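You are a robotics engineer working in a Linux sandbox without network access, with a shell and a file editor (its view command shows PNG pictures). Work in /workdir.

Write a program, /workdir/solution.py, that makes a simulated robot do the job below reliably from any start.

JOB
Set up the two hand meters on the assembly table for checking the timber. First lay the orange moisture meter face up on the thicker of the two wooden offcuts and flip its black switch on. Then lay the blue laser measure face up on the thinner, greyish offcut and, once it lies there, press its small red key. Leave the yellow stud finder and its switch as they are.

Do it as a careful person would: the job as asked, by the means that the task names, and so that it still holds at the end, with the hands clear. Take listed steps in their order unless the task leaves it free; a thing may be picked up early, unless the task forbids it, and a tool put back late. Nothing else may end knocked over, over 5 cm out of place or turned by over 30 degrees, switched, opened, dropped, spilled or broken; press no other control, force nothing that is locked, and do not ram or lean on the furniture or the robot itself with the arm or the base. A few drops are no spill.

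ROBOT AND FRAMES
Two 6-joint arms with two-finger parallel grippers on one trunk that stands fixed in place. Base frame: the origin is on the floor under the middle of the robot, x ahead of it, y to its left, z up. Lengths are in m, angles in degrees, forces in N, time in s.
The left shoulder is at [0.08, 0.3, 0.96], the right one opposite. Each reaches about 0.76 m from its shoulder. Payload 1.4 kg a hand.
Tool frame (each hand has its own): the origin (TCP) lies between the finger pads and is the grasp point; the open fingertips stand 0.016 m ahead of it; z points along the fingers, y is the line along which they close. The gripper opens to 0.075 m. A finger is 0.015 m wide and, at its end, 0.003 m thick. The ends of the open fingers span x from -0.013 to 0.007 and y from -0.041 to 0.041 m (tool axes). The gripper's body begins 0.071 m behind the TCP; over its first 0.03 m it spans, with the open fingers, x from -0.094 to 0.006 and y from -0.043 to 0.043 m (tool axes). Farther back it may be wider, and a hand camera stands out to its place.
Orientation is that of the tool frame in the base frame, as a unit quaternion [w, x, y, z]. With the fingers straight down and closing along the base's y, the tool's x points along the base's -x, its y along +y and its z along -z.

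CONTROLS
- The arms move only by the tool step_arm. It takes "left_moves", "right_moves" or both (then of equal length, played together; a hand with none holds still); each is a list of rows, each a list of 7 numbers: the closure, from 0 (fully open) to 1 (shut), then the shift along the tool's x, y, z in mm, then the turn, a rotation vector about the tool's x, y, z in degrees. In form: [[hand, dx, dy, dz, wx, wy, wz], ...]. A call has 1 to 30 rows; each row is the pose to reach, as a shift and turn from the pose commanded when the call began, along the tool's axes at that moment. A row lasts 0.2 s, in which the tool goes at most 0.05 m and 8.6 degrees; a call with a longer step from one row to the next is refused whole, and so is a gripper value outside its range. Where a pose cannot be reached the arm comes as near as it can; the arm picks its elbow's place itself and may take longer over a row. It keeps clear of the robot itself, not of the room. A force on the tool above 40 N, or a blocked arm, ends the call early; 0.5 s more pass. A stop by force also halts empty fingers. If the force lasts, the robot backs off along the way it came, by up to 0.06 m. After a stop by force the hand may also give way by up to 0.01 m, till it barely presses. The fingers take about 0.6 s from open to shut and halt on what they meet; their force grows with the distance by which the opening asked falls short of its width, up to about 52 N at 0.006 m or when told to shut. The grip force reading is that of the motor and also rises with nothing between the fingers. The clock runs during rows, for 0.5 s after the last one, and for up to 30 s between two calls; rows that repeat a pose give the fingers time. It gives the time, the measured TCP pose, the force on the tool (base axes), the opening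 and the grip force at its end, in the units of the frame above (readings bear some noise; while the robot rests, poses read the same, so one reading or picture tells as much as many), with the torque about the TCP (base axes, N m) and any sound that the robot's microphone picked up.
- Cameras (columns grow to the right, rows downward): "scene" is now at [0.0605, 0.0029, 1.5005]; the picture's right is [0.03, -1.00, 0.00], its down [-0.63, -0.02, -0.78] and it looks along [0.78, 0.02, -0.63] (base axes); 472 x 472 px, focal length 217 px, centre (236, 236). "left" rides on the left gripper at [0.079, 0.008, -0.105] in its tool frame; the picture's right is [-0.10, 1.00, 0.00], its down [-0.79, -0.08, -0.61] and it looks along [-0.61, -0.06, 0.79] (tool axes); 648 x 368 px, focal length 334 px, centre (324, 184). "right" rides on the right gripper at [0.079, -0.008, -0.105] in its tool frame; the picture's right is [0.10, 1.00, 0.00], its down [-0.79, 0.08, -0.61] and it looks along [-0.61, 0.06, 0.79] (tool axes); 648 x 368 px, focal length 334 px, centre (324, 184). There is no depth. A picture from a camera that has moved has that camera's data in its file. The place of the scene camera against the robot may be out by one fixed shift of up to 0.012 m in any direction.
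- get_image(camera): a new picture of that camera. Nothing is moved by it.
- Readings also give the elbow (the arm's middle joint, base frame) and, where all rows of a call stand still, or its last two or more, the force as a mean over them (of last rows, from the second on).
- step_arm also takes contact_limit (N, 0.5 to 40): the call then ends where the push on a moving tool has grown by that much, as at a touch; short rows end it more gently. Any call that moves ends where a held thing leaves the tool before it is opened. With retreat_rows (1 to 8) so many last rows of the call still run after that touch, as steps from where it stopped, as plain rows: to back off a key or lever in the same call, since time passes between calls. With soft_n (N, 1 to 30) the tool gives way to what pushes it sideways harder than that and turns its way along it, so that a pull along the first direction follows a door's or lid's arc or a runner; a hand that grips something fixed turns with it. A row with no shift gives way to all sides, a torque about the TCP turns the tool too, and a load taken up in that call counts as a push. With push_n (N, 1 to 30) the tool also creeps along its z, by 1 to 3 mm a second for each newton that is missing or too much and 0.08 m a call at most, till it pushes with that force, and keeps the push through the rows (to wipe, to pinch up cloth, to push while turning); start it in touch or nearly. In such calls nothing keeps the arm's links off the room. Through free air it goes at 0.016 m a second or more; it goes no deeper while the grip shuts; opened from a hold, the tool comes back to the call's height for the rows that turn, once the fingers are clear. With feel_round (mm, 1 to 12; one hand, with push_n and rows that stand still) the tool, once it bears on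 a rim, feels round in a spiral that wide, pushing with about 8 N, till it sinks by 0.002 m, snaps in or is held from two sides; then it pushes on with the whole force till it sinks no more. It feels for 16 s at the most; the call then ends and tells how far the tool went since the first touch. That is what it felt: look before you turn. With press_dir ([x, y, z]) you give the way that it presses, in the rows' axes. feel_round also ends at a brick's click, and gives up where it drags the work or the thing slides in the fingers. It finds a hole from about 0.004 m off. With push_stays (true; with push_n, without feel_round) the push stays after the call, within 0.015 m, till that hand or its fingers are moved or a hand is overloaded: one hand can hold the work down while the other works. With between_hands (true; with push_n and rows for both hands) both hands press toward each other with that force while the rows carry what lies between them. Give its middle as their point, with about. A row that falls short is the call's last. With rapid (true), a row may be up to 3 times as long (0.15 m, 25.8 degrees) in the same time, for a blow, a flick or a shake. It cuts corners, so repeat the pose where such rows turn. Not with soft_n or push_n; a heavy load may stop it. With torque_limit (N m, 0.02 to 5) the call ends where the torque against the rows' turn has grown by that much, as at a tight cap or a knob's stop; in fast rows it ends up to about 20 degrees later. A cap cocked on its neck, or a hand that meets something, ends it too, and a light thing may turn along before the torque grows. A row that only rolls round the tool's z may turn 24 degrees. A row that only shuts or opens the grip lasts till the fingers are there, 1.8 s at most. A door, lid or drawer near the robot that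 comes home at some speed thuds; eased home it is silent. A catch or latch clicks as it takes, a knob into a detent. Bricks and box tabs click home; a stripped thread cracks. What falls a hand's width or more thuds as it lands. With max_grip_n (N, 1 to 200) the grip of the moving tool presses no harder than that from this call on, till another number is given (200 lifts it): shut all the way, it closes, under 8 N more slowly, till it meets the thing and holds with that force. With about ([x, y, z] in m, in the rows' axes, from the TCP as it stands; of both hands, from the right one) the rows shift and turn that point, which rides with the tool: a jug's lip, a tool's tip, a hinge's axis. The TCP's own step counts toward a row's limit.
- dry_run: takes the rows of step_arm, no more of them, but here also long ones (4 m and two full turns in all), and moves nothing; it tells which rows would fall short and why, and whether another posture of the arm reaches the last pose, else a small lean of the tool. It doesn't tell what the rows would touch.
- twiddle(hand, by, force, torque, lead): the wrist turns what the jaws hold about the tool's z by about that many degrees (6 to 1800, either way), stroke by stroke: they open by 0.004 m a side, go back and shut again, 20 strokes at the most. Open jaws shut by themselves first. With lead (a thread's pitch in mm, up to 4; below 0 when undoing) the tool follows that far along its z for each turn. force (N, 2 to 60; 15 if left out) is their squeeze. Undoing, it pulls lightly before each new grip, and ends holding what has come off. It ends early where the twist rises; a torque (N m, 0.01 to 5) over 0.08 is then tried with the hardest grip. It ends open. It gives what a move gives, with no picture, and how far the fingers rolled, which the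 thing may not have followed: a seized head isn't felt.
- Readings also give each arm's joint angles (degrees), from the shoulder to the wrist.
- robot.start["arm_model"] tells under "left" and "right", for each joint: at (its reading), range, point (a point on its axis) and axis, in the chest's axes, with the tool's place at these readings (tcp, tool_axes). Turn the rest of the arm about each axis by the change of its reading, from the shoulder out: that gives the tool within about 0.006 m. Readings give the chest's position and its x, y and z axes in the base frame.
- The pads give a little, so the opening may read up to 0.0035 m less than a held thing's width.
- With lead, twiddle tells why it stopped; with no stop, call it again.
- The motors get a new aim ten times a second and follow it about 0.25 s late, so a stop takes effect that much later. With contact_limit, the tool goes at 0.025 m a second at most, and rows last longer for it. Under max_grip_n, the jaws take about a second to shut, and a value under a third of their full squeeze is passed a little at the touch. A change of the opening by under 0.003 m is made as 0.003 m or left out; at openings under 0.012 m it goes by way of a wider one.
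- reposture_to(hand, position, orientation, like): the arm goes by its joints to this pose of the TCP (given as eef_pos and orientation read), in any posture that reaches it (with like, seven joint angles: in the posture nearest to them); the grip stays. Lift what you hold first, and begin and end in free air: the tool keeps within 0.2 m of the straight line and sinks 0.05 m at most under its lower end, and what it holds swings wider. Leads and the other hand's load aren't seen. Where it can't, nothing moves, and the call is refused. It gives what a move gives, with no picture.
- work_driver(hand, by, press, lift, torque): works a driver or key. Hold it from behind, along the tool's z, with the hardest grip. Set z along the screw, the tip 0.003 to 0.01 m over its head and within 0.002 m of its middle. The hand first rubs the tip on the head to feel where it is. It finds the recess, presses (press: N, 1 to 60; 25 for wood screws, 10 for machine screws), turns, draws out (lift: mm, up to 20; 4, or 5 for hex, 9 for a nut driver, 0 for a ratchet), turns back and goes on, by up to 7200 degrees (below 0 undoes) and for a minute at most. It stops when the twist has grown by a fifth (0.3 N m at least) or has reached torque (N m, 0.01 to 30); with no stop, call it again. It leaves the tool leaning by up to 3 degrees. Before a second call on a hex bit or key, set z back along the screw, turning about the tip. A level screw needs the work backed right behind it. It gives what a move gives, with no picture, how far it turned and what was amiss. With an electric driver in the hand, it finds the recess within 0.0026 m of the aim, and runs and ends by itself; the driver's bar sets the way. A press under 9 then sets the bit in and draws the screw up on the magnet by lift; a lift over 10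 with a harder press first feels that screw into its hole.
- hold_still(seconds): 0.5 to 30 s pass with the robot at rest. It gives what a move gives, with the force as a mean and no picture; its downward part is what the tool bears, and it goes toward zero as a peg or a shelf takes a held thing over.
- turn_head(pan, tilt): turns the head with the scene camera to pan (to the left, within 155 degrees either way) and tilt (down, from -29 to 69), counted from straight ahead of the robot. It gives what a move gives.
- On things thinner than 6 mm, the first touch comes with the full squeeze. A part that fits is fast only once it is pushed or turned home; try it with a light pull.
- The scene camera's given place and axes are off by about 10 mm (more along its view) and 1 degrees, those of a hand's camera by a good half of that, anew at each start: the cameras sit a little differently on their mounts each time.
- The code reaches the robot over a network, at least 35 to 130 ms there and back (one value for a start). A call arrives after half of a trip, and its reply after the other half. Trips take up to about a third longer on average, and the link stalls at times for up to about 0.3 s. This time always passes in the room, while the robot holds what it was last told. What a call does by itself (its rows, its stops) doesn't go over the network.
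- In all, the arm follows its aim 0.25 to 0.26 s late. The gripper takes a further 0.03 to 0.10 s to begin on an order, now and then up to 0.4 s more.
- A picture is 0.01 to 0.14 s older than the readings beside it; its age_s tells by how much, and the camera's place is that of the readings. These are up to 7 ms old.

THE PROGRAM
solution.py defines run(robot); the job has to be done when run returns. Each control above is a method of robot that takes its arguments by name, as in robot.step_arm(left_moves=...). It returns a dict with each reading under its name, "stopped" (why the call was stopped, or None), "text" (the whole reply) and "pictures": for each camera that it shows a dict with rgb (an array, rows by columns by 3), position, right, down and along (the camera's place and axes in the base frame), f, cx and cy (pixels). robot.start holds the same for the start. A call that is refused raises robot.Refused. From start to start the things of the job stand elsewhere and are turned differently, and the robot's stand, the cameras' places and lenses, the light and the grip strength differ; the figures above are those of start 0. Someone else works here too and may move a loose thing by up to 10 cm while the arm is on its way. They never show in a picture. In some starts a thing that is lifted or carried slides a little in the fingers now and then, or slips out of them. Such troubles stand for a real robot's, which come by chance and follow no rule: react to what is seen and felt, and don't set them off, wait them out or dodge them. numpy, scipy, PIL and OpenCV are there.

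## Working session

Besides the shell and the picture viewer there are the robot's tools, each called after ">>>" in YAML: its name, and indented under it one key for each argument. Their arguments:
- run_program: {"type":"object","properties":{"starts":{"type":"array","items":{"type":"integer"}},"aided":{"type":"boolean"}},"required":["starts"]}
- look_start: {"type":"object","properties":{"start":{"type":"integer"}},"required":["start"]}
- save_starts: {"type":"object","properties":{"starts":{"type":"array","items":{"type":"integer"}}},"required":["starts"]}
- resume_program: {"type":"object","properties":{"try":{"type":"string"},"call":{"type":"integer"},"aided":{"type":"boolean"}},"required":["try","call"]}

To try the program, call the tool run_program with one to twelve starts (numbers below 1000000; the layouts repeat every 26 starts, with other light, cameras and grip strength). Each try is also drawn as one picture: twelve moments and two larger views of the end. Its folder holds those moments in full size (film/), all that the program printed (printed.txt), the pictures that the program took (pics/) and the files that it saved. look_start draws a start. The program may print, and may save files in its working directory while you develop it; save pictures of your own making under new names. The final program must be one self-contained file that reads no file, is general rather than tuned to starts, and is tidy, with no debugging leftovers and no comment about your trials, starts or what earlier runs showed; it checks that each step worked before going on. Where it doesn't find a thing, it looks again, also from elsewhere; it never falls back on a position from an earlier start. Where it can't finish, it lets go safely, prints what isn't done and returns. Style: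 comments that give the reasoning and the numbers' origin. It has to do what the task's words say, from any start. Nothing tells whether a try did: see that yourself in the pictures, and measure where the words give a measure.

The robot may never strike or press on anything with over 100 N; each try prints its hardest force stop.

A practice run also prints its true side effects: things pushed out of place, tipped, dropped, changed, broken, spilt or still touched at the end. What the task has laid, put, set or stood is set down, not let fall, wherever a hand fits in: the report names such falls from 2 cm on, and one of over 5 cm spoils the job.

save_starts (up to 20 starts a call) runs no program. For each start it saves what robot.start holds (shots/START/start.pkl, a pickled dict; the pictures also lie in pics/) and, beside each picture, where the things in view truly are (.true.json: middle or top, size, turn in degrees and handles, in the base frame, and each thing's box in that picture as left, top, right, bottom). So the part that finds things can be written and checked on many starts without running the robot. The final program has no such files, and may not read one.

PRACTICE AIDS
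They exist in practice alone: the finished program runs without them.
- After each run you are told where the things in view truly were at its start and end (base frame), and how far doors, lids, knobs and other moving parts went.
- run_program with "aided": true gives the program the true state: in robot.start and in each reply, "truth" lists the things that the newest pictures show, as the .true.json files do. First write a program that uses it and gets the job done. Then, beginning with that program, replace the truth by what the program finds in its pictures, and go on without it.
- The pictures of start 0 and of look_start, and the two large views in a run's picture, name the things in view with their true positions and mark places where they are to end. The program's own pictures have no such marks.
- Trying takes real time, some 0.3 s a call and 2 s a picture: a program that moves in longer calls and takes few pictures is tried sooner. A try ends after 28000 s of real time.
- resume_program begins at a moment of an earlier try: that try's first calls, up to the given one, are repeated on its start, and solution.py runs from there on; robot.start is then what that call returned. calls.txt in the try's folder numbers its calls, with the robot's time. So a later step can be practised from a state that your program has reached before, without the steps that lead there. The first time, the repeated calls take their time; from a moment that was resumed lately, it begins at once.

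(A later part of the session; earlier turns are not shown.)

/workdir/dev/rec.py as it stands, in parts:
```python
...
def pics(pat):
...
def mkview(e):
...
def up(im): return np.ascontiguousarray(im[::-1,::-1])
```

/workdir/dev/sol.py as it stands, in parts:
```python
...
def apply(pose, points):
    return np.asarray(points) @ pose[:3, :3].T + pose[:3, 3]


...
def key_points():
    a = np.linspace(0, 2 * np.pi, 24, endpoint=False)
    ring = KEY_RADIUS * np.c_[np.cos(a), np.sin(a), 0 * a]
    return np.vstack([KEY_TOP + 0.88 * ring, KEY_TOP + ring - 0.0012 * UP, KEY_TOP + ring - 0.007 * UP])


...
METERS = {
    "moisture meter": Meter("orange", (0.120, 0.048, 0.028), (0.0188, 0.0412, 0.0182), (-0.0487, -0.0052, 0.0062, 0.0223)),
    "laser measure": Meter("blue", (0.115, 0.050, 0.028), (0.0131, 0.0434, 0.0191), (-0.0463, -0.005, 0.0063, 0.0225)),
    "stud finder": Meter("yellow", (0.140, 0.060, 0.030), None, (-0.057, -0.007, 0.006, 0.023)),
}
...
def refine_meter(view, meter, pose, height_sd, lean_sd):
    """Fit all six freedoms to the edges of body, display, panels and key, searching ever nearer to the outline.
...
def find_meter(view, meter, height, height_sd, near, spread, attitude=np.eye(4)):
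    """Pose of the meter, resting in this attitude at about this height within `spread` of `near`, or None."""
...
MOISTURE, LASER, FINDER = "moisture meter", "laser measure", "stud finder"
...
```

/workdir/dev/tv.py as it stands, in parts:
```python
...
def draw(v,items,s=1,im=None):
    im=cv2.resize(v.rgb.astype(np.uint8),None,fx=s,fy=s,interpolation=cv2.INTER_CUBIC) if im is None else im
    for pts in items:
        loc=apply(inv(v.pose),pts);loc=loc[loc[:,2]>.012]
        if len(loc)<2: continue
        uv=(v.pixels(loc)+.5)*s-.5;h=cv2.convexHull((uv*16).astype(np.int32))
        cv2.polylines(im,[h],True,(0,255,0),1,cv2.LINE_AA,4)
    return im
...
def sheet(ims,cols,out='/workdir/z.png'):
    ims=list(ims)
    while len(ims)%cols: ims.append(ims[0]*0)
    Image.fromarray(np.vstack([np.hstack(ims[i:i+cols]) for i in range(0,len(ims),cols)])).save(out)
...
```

>>> run_program:
  starts: [204,208,209,210,211,212]
  aided: true

```text
start 204: the program ran to its end; ended at 486 s after 174 calls; force stops 1, the hardest at 40 N; side effects: rangefinder tipped; rangefinder on the floor; picture: runs/021_start204/film.png
truly, at the start (base frame, m): moisture meter middle [0.594, 0.028, 0.914], turned -55.0 degrees; stud offcut middle [0.58, -0.101, 0.919], turned 0.0 degrees; laser measure middle [0.507, 0.132, 0.914], turned -80.0 degrees; floor plank offcut middle [0.691, 0.293, 0.91], turned -143.0 degrees; stud finder middle [0.729, 0.063, 0.915], turned -179.0 degrees; smoke detector test button middle [0.578, -0.251, 0.94], slid to -0.0 (shut 0.0, open 0.004); smoke detector middle [0.61, -0.251, 0.918], turned -90.0 degrees; smoke detector battery cover middle [0.634, -0.251, 0.939], turned to -0.0 degrees (shut 0.0, open 110.0); wire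 nut middle [0.537, -0.325, 0.687], turned -104.0 degrees; dry cell middle [0.557, -0.166, 0.681], turned -89.0 degrees; batteries drawer middle [0.654, -0.2, 0.7], slid to 0.0 (shut 0.0, open 0.34); dry cell middle [0.558, -0.093, 0.681], turned -87.0 degrees; dust cloth middle [0.624, 0.549, 0.902], its own corners [[0.494, 0.666, 0.901], [0.505, 0.427, 0.902], [0.747, 0.437, 0.901], [0.735, 0.672, 0.901]], 100% lying open; dry cell middle [0.558, -0.023, 0.681], turned -86.0 degrees; work gloves middle [0.723, -0.601, 0.913], turned -2.0 degrees
truly, at the end (base frame, m): moisture meter middle [0.602, -0.095, 0.952], turned -83.0 degrees; stud offcut middle [0.58, -0.101, 0.919], turned 0.0 degrees; moisture meter switch middle [0.58, -0.098, 0.977], turned to 49.8 degrees (shut 0.0, open 50.0); laser measure middle [0.316, 0.257, 0.025], turned -151.0 degrees; floor plank offcut middle [0.691, 0.293, 0.91], turned -143.0 degrees; laser measure m button middle [0.337, 0.256, 0.025], slid to -0.0 (shut 0.0, open 0.004); stud finder middle [0.729, 0.063, 0.915], turned -179.0 degrees; nine volt battery middle [0.571, -0.481, 0.908], turned -70.0 degrees; smoke detector middle [0.61, -0.251, 0.918], turned -90.0 degrees; dust cloth middle [0.624, 0.549, 0.902], its own corners [[0.494, 0.666, 0.901], [0.505, 0.427, 0.902], [0.747, 0.437, 0.901], [0.735, 0.672, 0.901]], 100% lying open; smoke detector battery cover middle [0.634, -0.251, 0.939], turned to -0.0 degrees (shut 0.0, open 110.0)
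truly, parts that move: smoke detector test button slides from 0 (shut) to 4 (open) mm: -0 at the start, -0 to -0 on the way, -0 at the end; smoke detector battery cover turns from 0 (shut) to 110 (open) degrees: -0 at the start, -0 to -0 on the way, -0 at the end; batteries drawer slides from 0 (shut) to 340 (open) mm: 0 at the start, 0 to 0 on the way, 0 at the end; moisture meter switch turns from 0 (shut) to 50 (open) degrees: -0 at the start, -0 to 50 on the way, 49.8 at the end; laser measure m button slides from 0 (shut) to 4 (open) mm: -0 at the start, -0 to 0.3 on the way, -0 at the end; stud finder switch turns from 0 (shut) to 50 (open) degrees: -0 at the start, -0 to -0 on the way, -0 at the end; bulb test board switch turns from 0 (shut) to 50 (open) degrees: -0 at the start, -0 to -0 on the way, -0 at the end
Trying again: the laser measure has been moved.
Trying again: the laser measure has been moved.
Trying again: stopped in row 19 (left hand): the force on the tool passed its limit at 40 N (the readings are from after the stop); the commanded pose is now the measured one.
Trying again: the laser measure has been moved.
Trying again: the laser measure is not clearly seen.
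Trying again: the laser measure is not clearly seen.
Trying again: the laser measure is not clearly seen.
Trying again: the laser measure is not clearly seen.
Trying again: the laser measure is not clearly seen.
Trying again: the laser measure is not clearly seen.
Trying again: the laser measure is not clearly seen.
Trying again: the laser measure is not clearly seen.
Trying again: the laser measure is not clearly seen.
Not done: the laser measure is not set up on the thin offcut.

start 208: the program ran to its end; ended at 168 s after 91 calls; force stops 0; side effects: none; picture: runs/021_start208/film.png
truly, at the start (base frame, m): moisture meter middle [0.597, -0.01, 0.914], turned 62.0 degrees; stud offcut middle [0.58, -0.127, 0.919], turned 0.0 degrees; moisture meter switch middle [0.625, -0.025, 0.939], turned to -0.0 degrees (shut 0.0, open 50.0); laser measure middle [0.551, 0.094, 0.914], turned 99.0 degrees; floor plank offcut middle [0.538, 0.264, 0.91], turned 176.0 degrees; stud finder middle [0.71, 0.063, 0.915], turned 0.0 degrees; smoke detector test button middle [0.578, -0.277, 0.94], slid to -0.0 (shut 0.0, open 0.004); smoke detector middle [0.61, -0.277, 0.918], turned -90.0 degrees; smoke detector battery cover middle [0.634, -0.277, 0.939], turned to -0.0 degrees (shut 0.0, open 110.0); wire nut middle [0.536, -0.287, 0.687], turned -73.0 degrees; wire nut middle [0.537, -0.325, 0.687], turned -104.0 degrees; wire nut middle [0.534, -0.251, 0.687], turned -81.0 degrees; nine volt battery middle [0.571, -0.481, 0.908], turned -70.0 degrees; wire nut middle [0.534, -0.219, 0.687], turned -90.0 degrees; dry cell middle [0.557, -0.166, 0.681], turned -89.0 degrees; batteries drawer middle [0.654, -0.2, 0.7], slid to 0.0 (shut 0.0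, open 0.34)
truly, at the end (base frame, m): moisture meter middle [0.547, -0.129, 0.952], turned 71.0 degrees; stud offcut middle [0.58, -0.127, 0.919], turned 0.0 degrees; moisture meter switch middle [0.568, -0.136, 0.977], turned to 50.0 degrees (shut 0.0, open 50.0); laser measure middle [0.534, 0.266, 0.934], turned 87.0 degrees; floor plank offcut middle [0.538, 0.264, 0.91], turned 176.0 degrees; laser measure m button middle [0.546, 0.265, 0.952], slid to -0.0 (shut 0.0, open 0.004); stud finder middle [0.71, 0.063, 0.915], turned 0.0 degrees; nine volt battery middle [0.571, -0.481, 0.908], turned -70.0 degrees; smoke detector test button middle [0.578, -0.277, 0.94], slid to -0.0 (shut 0.0, open 0.004); dust cloth middle [0.624, 0.549, 0.902], its own corners [[0.494, 0.666, 0.901], [0.505, 0.427, 0.902], [0.747, 0.437, 0.901], [0.735, 0.672, 0.901]], 100% lying open; smoke detector middle [0.61, -0.277, 0.918], turned -90.0 degrees; smoke detector battery cover middle [0.634, -0.277, 0.939], turned to -0.0 degrees (shut 0.0, open 110.0)
truly, parts that move: moisture meter switch turns from 0 (shut) to 50 (open) degrees: -0 at the start, -0 to 50 on the way, 50 at the end; smoke detector test button slides from 0 (shut) to 4 (open) mm: -0 at the start, -0 to -0 on the way, -0 at the end; smoke detector battery cover turns from 0 (shut) to 110 (open) degrees: -0 at the start, -0 to -0 on the way, -0 at the end; batteries drawer slides from 0 (shut) to 340 (open) mm: 0 at the start, 0 to 0 on the way, 0 at the end; laser measure m button slides from 0 (shut) to 4 (open) mm: -0 at the start, -0 to 4 on the way, -0 at the end; stud finder switch turns from 0 (shut) to 50 (open) degrees: -0 at the start, -0 to -0 on the way, -0 at the end; bulb test board switch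 turns from 0 (shut) to 50 (open) degrees: -0 at the start, -0 to -0 on the way, -0 at the end; tag printer print button slides from 0 (shut) to 4 (open) mm: -0 at the start, -0 to -0 on the way, -0 at the end

start 209: the program ran to its end; ended at 159 s after 82 calls; force stops 0; side effects: none; picture: runs/021_start209/film.png
truly, at the start (base frame, m): moisture meter middle [0.54, 0.014, 0.914], turned -133.0 degrees; stud offcut middle [0.556, -0.125, 0.919], turned 172.0 degrees; laser measure middle [0.511, 0.13, 0.914], turned -90.0 degrees; floor plank offcut middle [0.502, 0.354, 0.91], turned -91.0 degrees; stud finder middle [0.662, 0.089, 0.915], turned -175.0 degrees; smoke detector test button middle [0.529, -0.27, 0.94], slid to -0.0 (shut 0.0, open 0.004); smoke detector middle [0.561, -0.27, 0.918], turned -90.0 degrees; smoke detector battery cover middle [0.585, -0.27, 0.939], turned to -0.0 degrees (shut 0.0, open 110.0); nine volt battery middle [0.571, -0.431, 0.908], turned -70.0 degrees; dry cell middle [0.557, -0.116, 0.681], turned -89.0 degrees; batteries drawer middle [0.654, -0.15, 0.7], slid to 0.0 (shut 0.0, open 0.34); dry cell middle [0.558, -0.043, 0.681], turned -87.0 degrees; dust cloth middle [0.624, 0.599, 0.902], its own corners [[0.494, 0.716, 0.901], [0.505, 0.477, 0.902], [0.747, 0.487, 0.901], [0.735, 0.722, 0.901]], 100% lying open; dry cell middle [0.558, 0.027, 0.681], turned -86.0 degrees; work gloves middle [0.723, -0.551, 0.913], turned -2.0 degrees
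truly, at the end (base frame, m): moisture meter middle [0.541, -0.127, 0.952], turned -110.0 degrees; stud offcut middle [0.556, -0.125, 0.919], turned 172.0 degrees; moisture meter switch middle [0.521, -0.119, 0.977], turned to 50.0 degrees (shut 0.0, open 50.0); laser measure middle [0.502, 0.353, 0.934], turned -11.0 degrees; floor plank offcut middle [0.502, 0.354, 0.91], turned -91.0 degrees; laser measure m button middle [0.5, 0.341, 0.952], slid to -0.0 (shut 0.0, open 0.004); stud finder middle [0.662, 0.089, 0.915], turned -175.0 degrees; nine volt battery middle [0.571, -0.431, 0.908], turned -70.0 degrees; smoke detector test button middle [0.529, -0.27, 0.94], slid to -0.0 (shut 0.0, open 0.004); smoke detector middle [0.561, -0.27, 0.918], turned -90.0 degrees; smoke detector battery cover middle [0.585, -0.27, 0.939], turned to -0.0 degrees (shut 0.0, open 110.0); dust cloth middle [0.624, 0.599, 0.902], its own corners [[0.494, 0.716, 0.901], [0.505, 0.477, 0.902], [0.747, 0.487, 0.901], [0.735, 0.722, 0.901]], 100% lying open
truly, parts that move: smoke detector test button slides from 0 (shut) to 4 (open) mm: -0 at the start, -0 to -0 on the way, -0 at the end; smoke detector battery cover turns from 0 (shut) to 110 (open) degrees: -0 at the start, -0 to -0 on the way, -0 at the end; batteries drawer slides from 0 (shut) to 340 (open) mm: 0 at the start, 0 to 0 on the way, 0 at the end; moisture meter switch turns from 0 (shut) to 50 (open) degrees: -0 at the start, -0 to 50 on the way, 50 at the end; laser measure m button slides from 0 (shut) to 4 (open) mm: -0 at the start, -0 to 4 on the way, -0 at the end; stud finder switch turns from 0 (shut) to 50 (open) degrees: -0 at the start, -0 to -0 on the way, -0 at the end; bulb test board switch turns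 from 0 (shut) to 50 (open) degrees: -0 at the start, -0 to -0 on the way, -0 at the end; tag printer print button slides from 0 (shut) to 4 (open) mm: -0 at the start, -0 to -0 on the way, -0 at the end

start 210: the program ran to its end; ended at 188 s after 103 calls; force stops 0; side effects: none; picture: runs/021_start210/film.png
truly, at the start (base frame, m): moisture meter middle [0.56, -0.005, 0.914], turned 108.0 degrees; stud offcut middle [0.563, -0.136, 0.919], turned 8.0 degrees; moisture meter switch middle [0.591, 0.005, 0.939], turned to -0.0 degrees (shut 0.0, open 50.0); laser measure middle [0.603, 0.151, 0.914], turned -102.0 degrees; floor plank offcut middle [0.658, 0.305, 0.91], turned 160.0 degrees; stud finder middle [0.723, 0.022, 0.915], turned -3.0 degrees; smoke detector test button middle [0.578, -0.29, 0.94], slid to -0.0 (shut 0.0, open 0.004); smoke detector middle [0.61, -0.29, 0.918], turned -90.0 degrees; smoke detector battery cover middle [0.634, -0.29, 0.939], turned to -0.0 degrees (shut 0.0, open 110.0); wire nut middle [0.536, -0.287, 0.687], turned -73.0 degrees; wire nut middle [0.537, -0.325, 0.687], turned -104.0 degrees; wire nut middle [0.534, -0.251, 0.687], turned -81.0 degrees; nine volt battery middle [0.571, -0.481, 0.908], turned -70.0 degrees; wire nut middle [0.534, -0.219, 0.687], turned -90.0 degrees; batteries drawer middle [0.654, -0.2, 0.7], slid to 0.0 (shut 0.0, open 0.34); dry cell middle [0.558, -0.093, 0.681], turned -87.0 degrees
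truly, at the end (base frame, m): moisture meter middle [0.566, -0.138, 0.952], turned 97.0 degrees; stud offcut middle [0.563, -0.136, 0.919], turned 8.0 degrees; laser measure middle [0.652, 0.308, 0.934], turned -106.0 degrees; floor plank offcut middle [0.658, 0.305, 0.91], turned 160.0 degrees; laser measure m button middle [0.641, 0.312, 0.952], slid to -0.0 (shut 0.0, open 0.004); stud finder middle [0.723, 0.022, 0.915], turned -3.0 degrees; nine volt battery middle [0.571, -0.481, 0.908], turned -70.0 degrees; smoke detector test button middle [0.578, -0.29, 0.94], slid to -0.0 (shut 0.0, open 0.004); dust cloth middle [0.624, 0.549, 0.902], its own corners [[0.494, 0.666, 0.901], [0.505, 0.427, 0.902], [0.747, 0.437, 0.901], [0.735, 0.672, 0.901]], 100% lying open; smoke detector middle [0.61, -0.29, 0.918], turned -90.0 degrees; smoke detector battery cover middle [0.634, -0.29, 0.939], turned to -0.0 degrees (shut 0.0, open 110.0)
truly, parts that move: moisture meter switch turns from 0 (shut) to 50 (open) degrees: -0 at the start, -0 to 50 on the way, 50 at the end; smoke detector test button slides from 0 (shut) to 4 (open) mm: -0 at the start, -0 to -0 on the way, -0 at the end; smoke detector battery cover turns from 0 (shut) to 110 (open) degrees: -0 at the start, -0 to -0 on the way, -0 at the end; batteries drawer slides from 0 (shut) to 340 (open) mm: 0 at the start, 0 to 0 on the way, 0 at the end; stud finder switch turns from 0 (shut) to 50 (open) degrees: -0 at the start, -0 to -0 on the way, -0 at the end; bulb test board switch turns from 0 (shut) to 50 (open) degrees: -0 at the start, -0 to -0 on the way, -0 at the end; laser measure m button slides from 0 (shut) to 4 (open) mm: -0 at the start, -0 to 4 on the way, -0 at the end; tag printer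 cover turns from 0 (shut) to 90 (open) degrees: -0 at the start, -0 to -0 on the way, -0 at the end
Trying again: stopped in row 5 (right hand): the held thing left the tool; the commanded pose is now the measured one.

start 211: the program ran to its end; ended at 214 s after 113 calls; force stops 0; side effects: none; picture: runs/021_start211/film.png
truly, at the start (base frame, m): moisture meter middle [0.498, -0.005, 0.914], turned 89.0 degrees; stud offcut middle [0.548, -0.118, 0.919], turned 178.0 degrees; moisture meter switch middle [0.53, -0.005, 0.939], turned to -0.0 degrees (shut 0.0, open 50.0); laser measure middle [0.541, 0.144, 0.914], turned -25.0 degrees; floor plank offcut middle [0.602, 0.287, 0.91], turned -167.0 degrees; stud finder middle [0.684, 0.113, 0.915], turned -147.0 degrees; smoke detector test button middle [0.536, -0.27, 0.94], slid to -0.0 (shut 0.0, open 0.004); smoke detector middle [0.568, -0.27, 0.918], turned -90.0 degrees; smoke detector battery cover middle [0.592, -0.27, 0.939], turned to -0.0 degrees (shut 0.0, open 110.0); dry cell middle [0.557, -0.116, 0.681], turned -89.0 degrees; batteries drawer middle [0.654, -0.15, 0.7], slid to 0.0 (shut 0.0, open 0.34); dry cell middle [0.558, -0.043, 0.681], turned -87.0 degrees; dust cloth middle [0.624, 0.599, 0.902], its own corners [[0.494, 0.716, 0.901], [0.505, 0.477, 0.902], [0.747, 0.487, 0.901], [0.735, 0.722, 0.901]], 100% lying open; dry cell middle [0.558, 0.027, 0.681], turned -86.0 degrees; work gloves middle [0.723, -0.551, 0.913], turned -2.0 degrees
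truly, at the end (base frame, m): moisture meter middle [0.634, -0.136, 0.952], turned 100.0 degrees; stud offcut middle [0.548, -0.118, 0.919], turned 178.0 degrees; moisture meter switch middle [0.655, -0.132, 0.977], turned to 50.0 degrees (shut 0.0, open 50.0); laser measure middle [0.607, 0.287, 0.934], turned -71.0 degrees; floor plank offcut middle [0.602, 0.287, 0.91], turned -167.0 degrees; laser measure m button middle [0.596, 0.283, 0.952], slid to -0.0 (shut 0.0, open 0.004); stud finder middle [0.684, 0.113, 0.915], turned -147.0 degrees; nine volt battery middle [0.571, -0.431, 0.908], turned -70.0 degrees; smoke detector test button middle [0.536, -0.27, 0.94], slid to -0.0 (shut 0.0, open 0.004); smoke detector middle [0.568, -0.27, 0.918], turned -90.0 degrees; smoke detector battery cover middle [0.592, -0.27, 0.939], turned to -0.0 degrees (shut 0.0, open 110.0); dust cloth middle [0.624, 0.599, 0.902], its own corners [[0.494, 0.716, 0.901], [0.505, 0.477, 0.902], [0.747, 0.487, 0.901], [0.735, 0.722, 0.901]], 100% lying open
truly, parts that move: moisture meter switch turns from 0 (shut) to 50 (open) degrees: -0 at the start, -0 to 50 on the way, 50 at the end; smoke detector test button slides from 0 (shut) to 4 (open) mm: -0 at the start, -0 to -0 on the way, -0 at the end; smoke detector battery cover turns from 0 (shut) to 110 (open) degrees: -0 at the start, -0 to -0 on the way, -0 at the end; batteries drawer slides from 0 (shut) to 340 (open) mm: 0 at the start, 0 to 0 on the way, 0 at the end; stud finder switch turns from 0 (shut) to 50 (open) degrees: -0 at the start, -0 to -0 on the way, -0 at the end; bulb test board switch turns from 0 (shut) to 50 (open) degrees: -0 at the start, -0 to -0 on the way, -0 at the end; laser measure m button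 slides from 0 (shut) to 4 (open) mm: -0 at the start, -0 to 4 on the way, -0 at the end; tag printer print button slides from 0 (shut) to 4 (open) mm: -0 at the start, -0 to -0 on the way, -0 at the end
Trying again: the moisture meter has been moved.

start 212: the program ran to its end; ended at 648 s after 303 calls; force stops 0; side effects: damp meter tipped; damp meter on the floor; damp stud was pushed out of place; damp meter was dropped, not set down; picture: runs/021_start212/film.png
truly, at the start (base frame, m): moisture meter middle [0.539, -0.04, 0.914], turned 171.0 degrees; stud offcut middle [0.53, -0.17, 0.919], turned 0.0 degrees; laser measure middle [0.501, 0.118, 0.914], turned -107.0 degrees; floor plank offcut middle [0.602, 0.255, 0.91], turned 7.0 degrees; stud finder middle [0.682, -0.025, 0.915], turned -152.0 degrees; smoke detector middle [0.56, -0.32, 0.918], turned -90.0 degrees; smoke detector battery cover middle [0.584, -0.32, 0.939], turned to -0.0 degrees (shut 0.0, open 110.0); nine volt battery middle [0.571, -0.481, 0.908], turned -70.0 degrees; dry cell middle [0.557, -0.166, 0.681], turned -89.0 degrees; dry cell middle [0.558, -0.093, 0.681], turned -87.0 degrees; batteries drawer middle [0.654, -0.2, 0.7], slid to 0.0 (shut 0.0, open 0.34); dust cloth middle [0.624, 0.549, 0.902], its own corners [[0.494, 0.666, 0.901], [0.505, 0.427, 0.902], [0.747, 0.437, 0.901], [0.735, 0.672, 0.901]], 100% lying open; dry cell middle [0.558, -0.023, 0.681], turned -86.0 degrees; work gloves middle [0.723, -0.601, 0.913], turned -2.0 degrees
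truly, at the end (base frame, m): moisture meter middle [0.449, -0.333, 0.024], turned 85.0 degrees; stud offcut middle [0.522, -0.228, 0.919], turned 18.0 degrees; laser measure middle [0.501, 0.118, 0.914], turned -107.0 degrees; floor plank offcut middle [0.602, 0.255, 0.91], turned 7.0 degrees; laser measure m button middle [0.49, 0.121, 0.932], slid to -0.0 (shut 0.0, open 0.004); stud finder middle [0.682, -0.025, 0.915], turned -152.0 degrees; smoke detector test button middle [0.532, -0.334, 0.94], slid to -0.0 (shut 0.0, open 0.004); nine volt battery middle [0.571, -0.481, 0.908], turned -70.0 degrees; smoke detector middle [0.564, -0.334, 0.918], turned -91.0 degrees; smoke detector battery cover middle [0.587, -0.335, 0.939], turned to -0.0 degrees (shut 0.0, open 110.0); dust cloth middle [0.624, 0.549, 0.902], its own corners [[0.494, 0.666, 0.901], [0.505, 0.427, 0.902], [0.747, 0.437, 0.901], [0.735, 0.672, 0.901]], 100% lying open; wire nut middle [0.502, -0.395, 0.687], turned -86.0 degrees; wire nut middle [0.5, -0.358, 0.687], turned -88.0 degrees; wire nut middle [0.5, -0.323, 0.687], turned -108.0 degrees; wire nut middle [0.501, -0.289, 0.687], turned -111.0 degrees
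truly, parts that move: smoke detector battery cover turns from 0 (shut) to 110 (open) degrees: -0 at the start, -0 to -0 on the way, -0 at the end; batteries drawer slides from 0 (shut) to 340 (open) mm: 0 at the start, 0 to 0 on the way, 0 at the end; smoke detector test button slides from 0 (shut) to 4 (open) mm: -0 at the start, -0 to -0 on the way, -0 at the end; moisture meter switch turns from 0 (shut) to 50 (open) degrees: -0 at the start, -0 to 0.1 on the way, 0.1 at the end; laser measure m button slides from 0 (shut) to 4 (open) mm: -0 at the start, -0 to -0 on the way, -0 at the end; stud finder switch turns from 0 (shut) to 50 (open) degrees: -0 at the start, -0 to -0 on the way, -0 at the end; bulb test board switch turns from 0 (shut) to 50 (open) degrees: -0 at the start, -0 to -0 on the way, -0 at the end
Trying again: the moisture meter is not in sight.
Trying again: the moisture meter is not in sight.
Trying again: the moisture meter is not in sight.
Trying again: the moisture meter is not in sight.
Trying again: the moisture meter is not in sight.
Trying again: the moisture meter is not in sight.
Trying again: the moisture meter is not in sight.
Trying again: the moisture meter is not in sight.
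Trying again: the moisture meter is not in sight.
Trying again: the moisture meter is not in sight.
Trying again: the moisture meter is not in sight.
Trying again: the moisture meter is not in sight.
Trying again: the moisture meter is not in sight.
Trying again: the moisture meter is not in sight.
While stopping: the moisture meter is not in sight.
Not done: the moisture meter is not set up on the thick offcut.
Not done: the laser measure is not set up on the thin offcut.
```

```bash
cd /workdir/runs; sed -n '1,/SETBACK/p' 021_start212/log.txt | grep -v "park<\|<park\|stud  \|smoke" | cut -c1-135 | sed 's/  */ /g' | head -48
```

```text
 offcut q 0.66 (0.630 0.243 0.900 y6 up 0)
 offcut q 0.62 (0.554 -0.197 0.900 y179 up 0)
SURVEY #6 shift [0. 0. 0.] 
 thin (0.630 0.243 0.900 y6 up 0) T[0.602 0.255 0.910 y7 t0] 
 thick (0.554 -0.197 0.900 y179 up 0) T[0.530 -0.170 0.919 y0 t0] 
 moist (0.564 -0.053 0.900 y-99 up 0) T[0.539 -0.040 0.914 y-99 t0] 
 laser (0.526 0.105 0.900 y-17 up 0) T[0.501 0.118 0.914 y-17 t0] 
 plan cost 6.4 right [180. 10. 34. 8.] skew -9 gap 75 goal (0.554 -0.197 0.938 y179 up 0)
 #7 r travel<come_up n18 lift 0.0 miss [-1. 2.4 -0.3] D 0.483 gap 75.1
 fit #8 q 0.08 seen 1.00 (0.572 -0.050 0.897 y-105 up 0)
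 fit #8 q 0.85 seen 1.00 (0.537 -0.043 0.893 y-101 up 3)
 look (0.544 -0.043 0.900 y-101 up 0) T[0.539 -0.040 0.914 y-99 t0] E [-0. 0. 4.] [-0.1 -2.9 0. ]
 plan cost 4.5 right [180. 10. 34. 0.] skew -9 gap 75 goal (0.534 -0.188 0.938 y179 up 0)
 >> pick
 #9 r travel<line_up n8 lift 0.0 miss [-0.9 0.1 0.2] D 0.503 gap 75.1
 fit #10 q 0.90 seen 1.00 (0.540 -0.039 0.903 y-101 up 3)
 fit #10 q 0.90 seen 1.00 (0.540 -0.039 0.903 y-101 up 3)
 look (0.542 -0.041 0.900 y-101 up 0) T[0.539 -0.040 0.914 y-99 t0] E [-0. -0.3 2.4] [ 0.1 -3.9 -0.1]
 #11 r go<pick n6 lift 0.0 miss [-0.3 -1. 0.8] D 0.502 gap 75.1
 #12 grip 39 -> 49.0
 #13 r go<hover n4 lift 1.3 miss [ -3.1 -1.8 -13.4] D 0.515 gap 48.7
 #14 r go<hover n18 lift 1.3 miss [-2.3 -0.8 -4.1] D 0.428 gap 47.6
 CHECK #15 q 0.42 [ -0.4 -24. ] (0.532 -0.186 0.900 y179 up 0) T[0.523 -0.208 0.919 y8 t0]
 #16 r go<relocate n1 lift 1.3 miss [-0.6 1.4 -0.4] D 0.430 gap 47.6
 #18 r go<hover n1 lift 1.3 miss [-0.3 -1. -1.2] D 0.428 gap 47.6
 #19 r go<hover n18 lift 1.3 miss [ -4.8 -3. -16.3] D 0.515 gap 47.6
 follow2 q 0.33 [ -9.8 -53.9]
 #21 r go<hover n2 lift 1.3 miss [-17.3 -7.6 -42.4] D 0.515 gap 47.6
 #22 r go<hover n21 lift 1.3 miss [-4.2 -1.1 -3.5] D 0.387 gap 47.6
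 >> lower
 #23 r go<lower n6 lift 1.3 miss [-0.9 1.1 2.8] D 0.380 gap 47.6
 #24 r lower<f n4 lift -1.5 miss [-1.2 1.2 10.4] D 0.376 gap 47.6
 #25 r relax<release n3 lift 0.0 miss [-0.3 0.6 0.4] D 0.376 gap 47.6
 #26 grip 66 -> 65.5
 #27 r go<withdraw n4 lift 0.0 miss [-0.5 0.1 0.6] D 0.386 gap 65.5
 follow1 q 0.95 [0. 0.]
 follow1 q 0.21 [90.3 16.6]
 offcut q 0.18 (0.470 -0.012 0.900 y95 up 0)
 follow1 q 0.19 [111.3 19.3]
 offcut q 0.21 (0.469 0.455 0.900 y90 up 0)
 follow1 q 0.19 [-49.9 72.8]
 offcut q 0.14 (0.763 -0.237 0.900 y87 up 0)
 #36 l travel<overviews n14 lift 0.0 miss [ 62.9 -16.5 9.6] D 0.510 gap 75.1
 #37 l go<travel n3 lift 0.0 miss [ 57.3 -16.3 12.8] D 0.509 gap 75.1
 follow1 q 0.30 [0. 0.]
SURVEY #40 shift [-22.1 11.5 0. ] 
 thin (0.608 0.255 0.900 y6 up 0) T[0.602 0.255 0.910 y7 t0] 
 moist (0.519 -0.267 0.900 y172 up 0) T[0.483 -0.232 0.952 y173 t0] 
```

```bash
cd /workdir/runs; sed -n '/LEVER 2/,$p' 021_start204/log.txt | grep -v "park<\|<park\|stud  \|smoke\|moist (\|thick (\|follow1" | cut -c1-135 | sed 's/  */ /g' | head -52
```

```text
 LEVER 25.0 None 49.8
SURVEY #70 shift [10.3 -5. 0. ] 
 thin (0.672 0.283 0.900 y39 up 0) T[0.691 0.293 0.910 y-143 t0] 
 laser (0.505 0.130 0.899 y12 up 0) T[0.507 0.132 0.914 y10 t0] 
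 plan cost 3.7 left [ 0. -10. 46. 0.] skew 0 gap 75 goal (0.662 0.275 0.920 y29 up 0)
 #71 l travel<come_up n15 lift 0.0 miss [-0.3 -0.3 -0.7] D 0.457 gap 75.0
 fit #72 q 0.83 seen 1.00 (0.498 0.133 0.894 y8 up 4)
 fit #72 q 0.83 seen 1.00 (0.498 0.133 0.893 y8 up 4)
 look (0.507 0.134 0.900 y8 up 0) T[0.507 0.132 0.914 y10 t0] E [0. 0. 1.9] [ 0.7 -3.4 -0. ]
 plan cost 3.7 left [ 0. -10. 46. 0.] skew 0 gap 75 goal (0.665 0.280 0.920 y29 up 0)
 >> pick
 #73 l travel<line_up n7 lift 0.0 miss [-0.3 0. 1.2] D 0.362 gap 75.0
 fit #74 q 0.46 seen 1.00 (0.506 0.137 0.894 y9 up 2)
 fit #74 q 0.38 seen 0.44 (0.447 0.132 0.877 y175 up 1)
 look (0.508 0.136 0.900 y9 up 0) T[0.507 0.132 0.914 y10 t0] E [-0.7 -0. 6.3] [ 1.6 -4.4 0.9]
 #75 l go<line_up n1 lift 0.0 miss [-0.6 0.1 -1.5] D 0.369 gap 75.0
 fit #76 q 0.47 seen 1.00 (0.508 0.139 0.900 y10 up 1)
 fit #76 q 0.40 seen 1.00 (0.529 0.141 0.887 y-174 up 2)
SETBACK #76 the laser measure has been moved T[0.602 -0.095 0.952 y7 t0] T[0.507 0.132 0.914 y10 t0]
 #77 l go<withdraw n4 lift 0.0 miss [-0.9 0.2 1. ] D 0.372 gap 75.0
SURVEY #81 shift [14.5 2. 0. ] 
 thin (0.676 0.290 0.900 y39 up 0) T[0.691 0.293 0.910 y-143 t0] 
 laser (0.508 0.137 0.900 y12 up 0) T[0.507 0.132 0.914 y10 t0] 
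 plan cost 3.8 left [ 0. 0. 46. 0.] skew 0 gap 75 goal (0.657 0.274 0.920 y29 up 0)
 #82 l travel<come_up n15 lift 0.0 miss [ 1.2 -0.6 -1. ] D 0.465 gap 75.0
 fit #83 q 0.06 seen 1.00 (0.508 0.130 0.896 y47 up 1)
 fit #83 q 0.81 seen 1.00 (0.519 0.128 0.920 y8 up 3)
 look (0.513 0.131 0.920 y8 up 0) T[0.507 0.132 0.914 y10 t0] E [ 6.5 -2.3 19.2] [ 0.2 -3.8 0.2]
 plan cost 4.5 left [ 0. 0. 52. 0.] skew 0 gap 75 goal (0.686 0.280 0.920 y29 up 0)
 >> pick
 #84 l travel<line_up n8 lift 0.0 miss [-1.2 -0.1 0.3] D 0.353 gap 75.0
 fit #85 q 0.51 seen 1.00 (0.505 0.136 0.913 y9 up 1)
 fit #85 q 0.23 seen 0.31 (0.356 0.119 0.928 y-5 up 2)
 look (0.504 0.135 0.920 y9 up 0) T[0.507 0.132 0.914 y10 t0] E [-4.9 -0.6 27.9] [ 0.8 -2.5 1. ]
 #86 l go<line_up n1 lift 0.0 miss [-1. 0.3 -0.3] D 0.339 gap 75.0
 fit #87 q 0.46 seen 1.00 (0.504 0.134 0.921 y8 up 2)
 fit #87 q 0.49 seen 1.00 (0.518 0.136 0.911 y-169 up 3)
 look (0.521 0.134 0.920 y-169 up 0) T[0.507 0.132 0.914 y10 t0] E [-5.3 -1.2 33.4] [-0.3 -5.2 1. ]
 #89 l go<line_up n33 lift 0.0 miss [ 16. -31.2 -8.6] D 0.516 gap 74.1
 fit #90 q 0.30 seen 0.53 (0.520 0.115 0.903 y-170 up 2)
 fit #90 q 0.87 seen 0.73 (0.589 0.137 0.911 y7 up 8)
SETBACK #90 the laser measure has been moved T[0.602 -0.095 0.952 y7 t0] T[0.614 0.134 0.914 y8 t0]
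 #91 l go<withdraw n4 lift 0.0 miss [ -0.8 -0.5 -30.1] D 0.515 gap 75.0
SURVEY #95 shift [42.1 4.1 0. ] 
 thin (0.704 0.292 0.900 y39 up 0) T[0.691 0.293 0.910 y-143 t0] 
 laser (0.629 0.155 0.900 y6 up 0) T[0.604 0.148 0.914 y3 t0] 
 plan cost 4.4 left [ 0. -10. 52. 0.] skew 0 gap 75 goal (0.694 0.284 0.920 y29 up 0)
 #96 l travel<come_up n16 lift 0.0 miss [-0.6 -0.3 -1.7] D 0.457 gap 75.0
 fit #97 q 0.10 seen 1.00 (0.650 0.151 0.899 y25 up 1)
 fit #97 q 0.88 seen 1.00 (0.604 0.152 0.931 y-0 up 3)
 look (0.607 0.148 0.938 y-0 up 0) T[0.604 0.148 0.914 y3 t0] E [ 5.6 2.6 42.1] [ 0.9 -2.6 -1.1]
 plan cost 4.7 left [ 0. -10. 52. 0.] skew 0 gap 75 goal (0.697 0.279 0.920 y29 up 0)
```

```bash
cd /workdir/dev; cat > t39.py <<'E'
from rec import *
ims=[];ms=[]
for e in pics('021_start204'):
    if e['n'] in (72,74,83):
        v=mkview(e);M=METERS[LASER];P=e['world'][LASER]
        Q=find_meter(v,M,P[2,3],.012,P[:3,3],.13);Q2,q,s=refine_meter(v,M,Q,.012,3);print(e['n'],Q[:3,3],Q2[:3,3],q,v.wood)
        im=draw(v,[apply(Q2,x) for x in(M.hull,M.display,key_points())])
        ims.append(up(im)[60:330,130:530]);ms.append(up((np.dstack([v.maps['red'],v.maps['dark'],v.maps['blue']])*255).astype(np.uint8))[60:330,130:530])
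sheet(ims+ms,3)
E
python3 t39.py
```

```text
72 [0.497 0.135 0.895] [0.498 0.133 0.893] 0.8270676691729323 [5.045 4.964 4.841]
74 [0.448 0.13  0.878] [0.447 0.132 0.877] 0.38144329896907214 [5.046 4.975 4.887]
83 [0.514 0.131 0.924] [0.519 0.128 0.92 ] 0.8091603053435115 [5.04  4.957 4.837]
```

View /workdir/z.png

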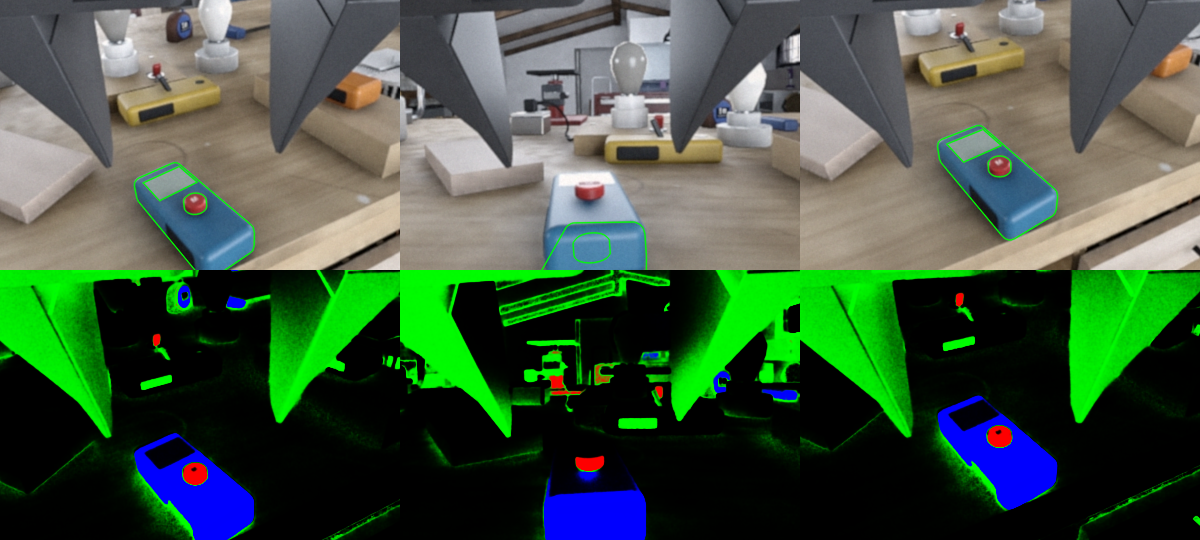

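```bash
cd /workdir/runs; grep -E "SETBACK|LEVER|CHECK|lower<|>>|    look|work_lever<" 021_start211/log.txt | cut -c1-128 | sed 's/  */ /g' | head -24; echo; grep -B4 -A8 "SETBACK" 021_start210/log.txt | grep -v "park<\|<park\|stud  \|smoke\|follow1"| cut -c1-128 | sed 's/  */ /g'; grep -h -A8 SURVEY 021_start210/log.txt | grep "moist" | head -3; grep -h "CHECK" 021_start20[489]/log.txt 021_start21[01]/log.txt | cut -c1-100
```

```text
 look (0.502 -0.002 0.900 y-178 up 0) T[0.498 -0.005 0.914 y179 t0] E [ 0. -0. -3.1] [-0.4 -0.2 0. ]
 >> pick
 look (0.504 -0.003 0.900 y-179 up 0) T[0.498 -0.005 0.914 y179 t0] E [ 0.5 0. -2.4] [ 0. -0.6 -0.1]
 CHECK #15 q 0.68 [ 0. -4.8] (0.549 -0.114 0.900 y-180 up 0) T[0.548 -0.118 0.919 y178 t0]
 >> lower
 #17 r lower<f n4 lift -1.5 miss [0.8 1. 7.6] D 0.466 gap 47.5
 look (0.548 -0.114 0.938 y-178 up 0) T[0.542 -0.117 0.952 y179 t0] E [ 0.2 0.1 -2.4] [-0.6 -0.4 -0.1]
 LEVER -25.0 None -0.0
 >> work_lever
 look (0.532 -0.125 0.938 y1 up 0) T[0.584 -0.126 0.952 y179 t0] E [ 0.7 0. -0.7] [-0. -0. -0.2]
SETBACK #31 the moisture meter has been moved T[0.640 -0.137 0.952 y-178 t0] T[0.541 0.144 0.914 y65 t0]
 look (0.640 -0.136 0.938 y-168 up 0) T[0.636 -0.140 0.952 y-171 t0] E [ 0.3 -0.6 -2.2] [-0.1 0.8 -0. ]
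 LEVER -25.0 None -0.0
 >> work_lever
 look (0.644 -0.138 0.938 y-169 up 0) T[0.636 -0.140 0.952 y-171 t0] E [ 0.7 -0.5 -1.5] [0.7 0.7 0.1]
 #44 r work_lever<f n3 lift -8.0 miss [-1.2 0.3 -2.6] D 0.501 gap 13.3
 #45 r work_lever<f n5 lift -8.0 miss [-1.4 1.3 -3.1] D 0.453 gap 13.3
 #50 r work_lever<f n3 lift -8.0 miss [-1.6 -0. -3.1] D 0.497 gap 13.3
 #51 r work_lever<f n5 lift -8.0 miss [-1.9 1. -2.8] D 0.451 gap 13.3
 #56 r work_lever<f n3 lift -8.0 miss [-0.7 0.8 -3. ] D 0.494 gap 13.3
 #57 r work_lever<f n5 lift -8.0 miss [-1.3 2.3 -2.7] D 0.446 gap 13.3
 #62 r work_lever<f n3 lift -8.0 miss [-1.1 0.4 -2.9] D 0.491 gap 13.2
 #63 r work_lever<f n5 lift -8.0 miss [-1.4 2. -2.6] D 0.441 gap 13.2
 #68 r work_lever<f n3 lift -8.0 miss [-0.9 0.4 -3.1] D 0.486 gap 13.2

 look (0.567 -0.001 0.900 y-161 up 0) T[0.560 -0.005 0.914 y-162 t0] E [ 0.1 0. -0.3] [-0.4 -0.8 -0. ]
 #11 r go<pick n6 lift 0.0 miss [-0.4 -0.2 -0.1] D 0.484 gap 75.1
 #12 grip 39 -> 47.5
 !! 13 stopped in row 5 (right hand): the held thing left the tool; the commanded pose is now the measured one []
SETBACK #13 stopped in row 5 (right hand): the held thing left the tool; the commanded pose is now the measured one T[0.560 -0.0
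 #14 r go<withdraw n4 lift 0.0 miss [-0.1 -0.4 -1.5] D 0.479 gap 39.1
SURVEY #18 shift [-28.4 -11.2 0. ] 
 thin (0.676 0.323 0.900 y162 up 0) T[0.658 0.305 0.910 y160 t0] 
 thick (0.573 -0.142 0.900 y7 up 0) T[0.563 -0.136 0.919 y8 t0] 
   moist (0.595 0.010 0.901 y-162 up 0) T[0.560 -0.005 0.914 y-162 t0] 
   moist (0.552 -0.003 0.900 y-157 up 0) T[0.547 -0.007 0.914 y-156 t0] 
   moist (0.570 -0.141 0.938 y-173 up 0) T[0.567 -0.139 0.952 y-174 t0] 
    CHECK #15 q 0.67 [ 0.1 -3.6] (0.581 -0.092 0.900 y-178 up 0) T[0.580 -0.101 0.919 y0 t0]
    CHECK #15 q 0.65 [0. 6.] (0.581 -0.136 0.900 y-0 up 0) T[0.580 -0.127 0.919 y0 t0]
    CHECK #65 q 0.75 [0.2 3.6] (0.531 0.263 0.900 y177 up 0) T[0.538 0.264 0.910 y176 t0]
    CHECK #15 q 0.55 [-0.5 -3.6] (0.560 -0.117 0.900 y172 up 0) T[0.556 -0.125 0.919 y172 t0]
    CHECK #57 q 0.85 [-2.4  0. ] (0.505 0.352 0.900 y89 up 0) T[0.502 0.354 0.910 y-91 t0]
    CHECK #27 q 0.71 [-0.6  4.8] (0.573 -0.142 0.900 y7 up 0) T[0.563 -0.136 0.919 y8 t0]
    CHECK #77 q 0.77 [-2.6 -8. ] (0.668 0.312 0.900 y162 up 0) T[0.658 0.305 0.910 y160 t0]
    CHECK #15 q 0.68 [ 0.  -4.8] (0.549 -0.114 0.900 y-180 up 0) T[0.548 -0.118 0.919 y178 t0]
    CHECK #87 q 0.61 [-2.6 11.7] (0.603 0.275 0.900 y13 up 0) T[0.602 0.287 0.910 y-167 t0]
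```

```bash
cd /workdir/dev; sed -n '/>> work_lever/,/SETBACK/p' ../runs/021_start211/log.txt | head -11 | cut -c1-128 | sed 's/  */ /g'; cat > t40.py <<'E'
from rec import *
pat=sys.argv[1];ns=[int(x) for x in sys.argv[2:]]
ims=[]
for e in pics(pat):
    if e['n'] in ns:
        im=up(e['pic']['rgb']).copy() if e['cam']!='scene' else cv2.resize(e['pic']['rgb'][150:334,74:398],None,fx=2,fy=2,interpolation=cv2.INTER_CUBIC)
        cv2.putText(im,'%s %d'%(e['run'][-3:],e['n']),(5,20),0,.7,(255,0,0),2)
        ims.append(cv2.resize(im,None,fx=.66,fy=.66,interpolation=cv2.INTER_AREA))
sheet(ims,min(3,len(ims)))
E
python3 t40.py 021_start211 27 29 31
```

```text
 >> work_lever
 #27 r travel<line_up n5 lift 0.0 miss [-0.6 -1.2 -2.8] D 0.474 gap 74.5
 fit #28 q 0.32 seen 0.67 (0.554 -0.125 0.937 y-179 up 1)
 fit #28 q 0.67 seen 0.51 (0.532 -0.126 0.937 y1 up 1)
 look (0.532 -0.125 0.938 y1 up 0) T[0.584 -0.126 0.952 y179 t0] E [ 0.7 0. -0.7] [-0. -0. -0.2]
 #30 r go<line_up n33 lift 0.0 miss [ 61.4 11.5 -45.9] D 0.516 gap 74.1
 fit #31 q 0.16 seen 0.46 (0.544 -0.134 0.940 y4 up 0)
 fit #31 q 0.99 seen 0.48 (0.650 -0.137 0.937 y-176 up 0)
SETBACK #31 the moisture meter has been moved T[0.640 -0.137 0.952 y-178 t0] T[0.541 0.144 0.914 y65 t0]
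 >> work_lever
 #39 r travel<line_up n6 lift 0.0 miss [-1.2 -0.4 -2.7] D 0.454 gap 74.5
```

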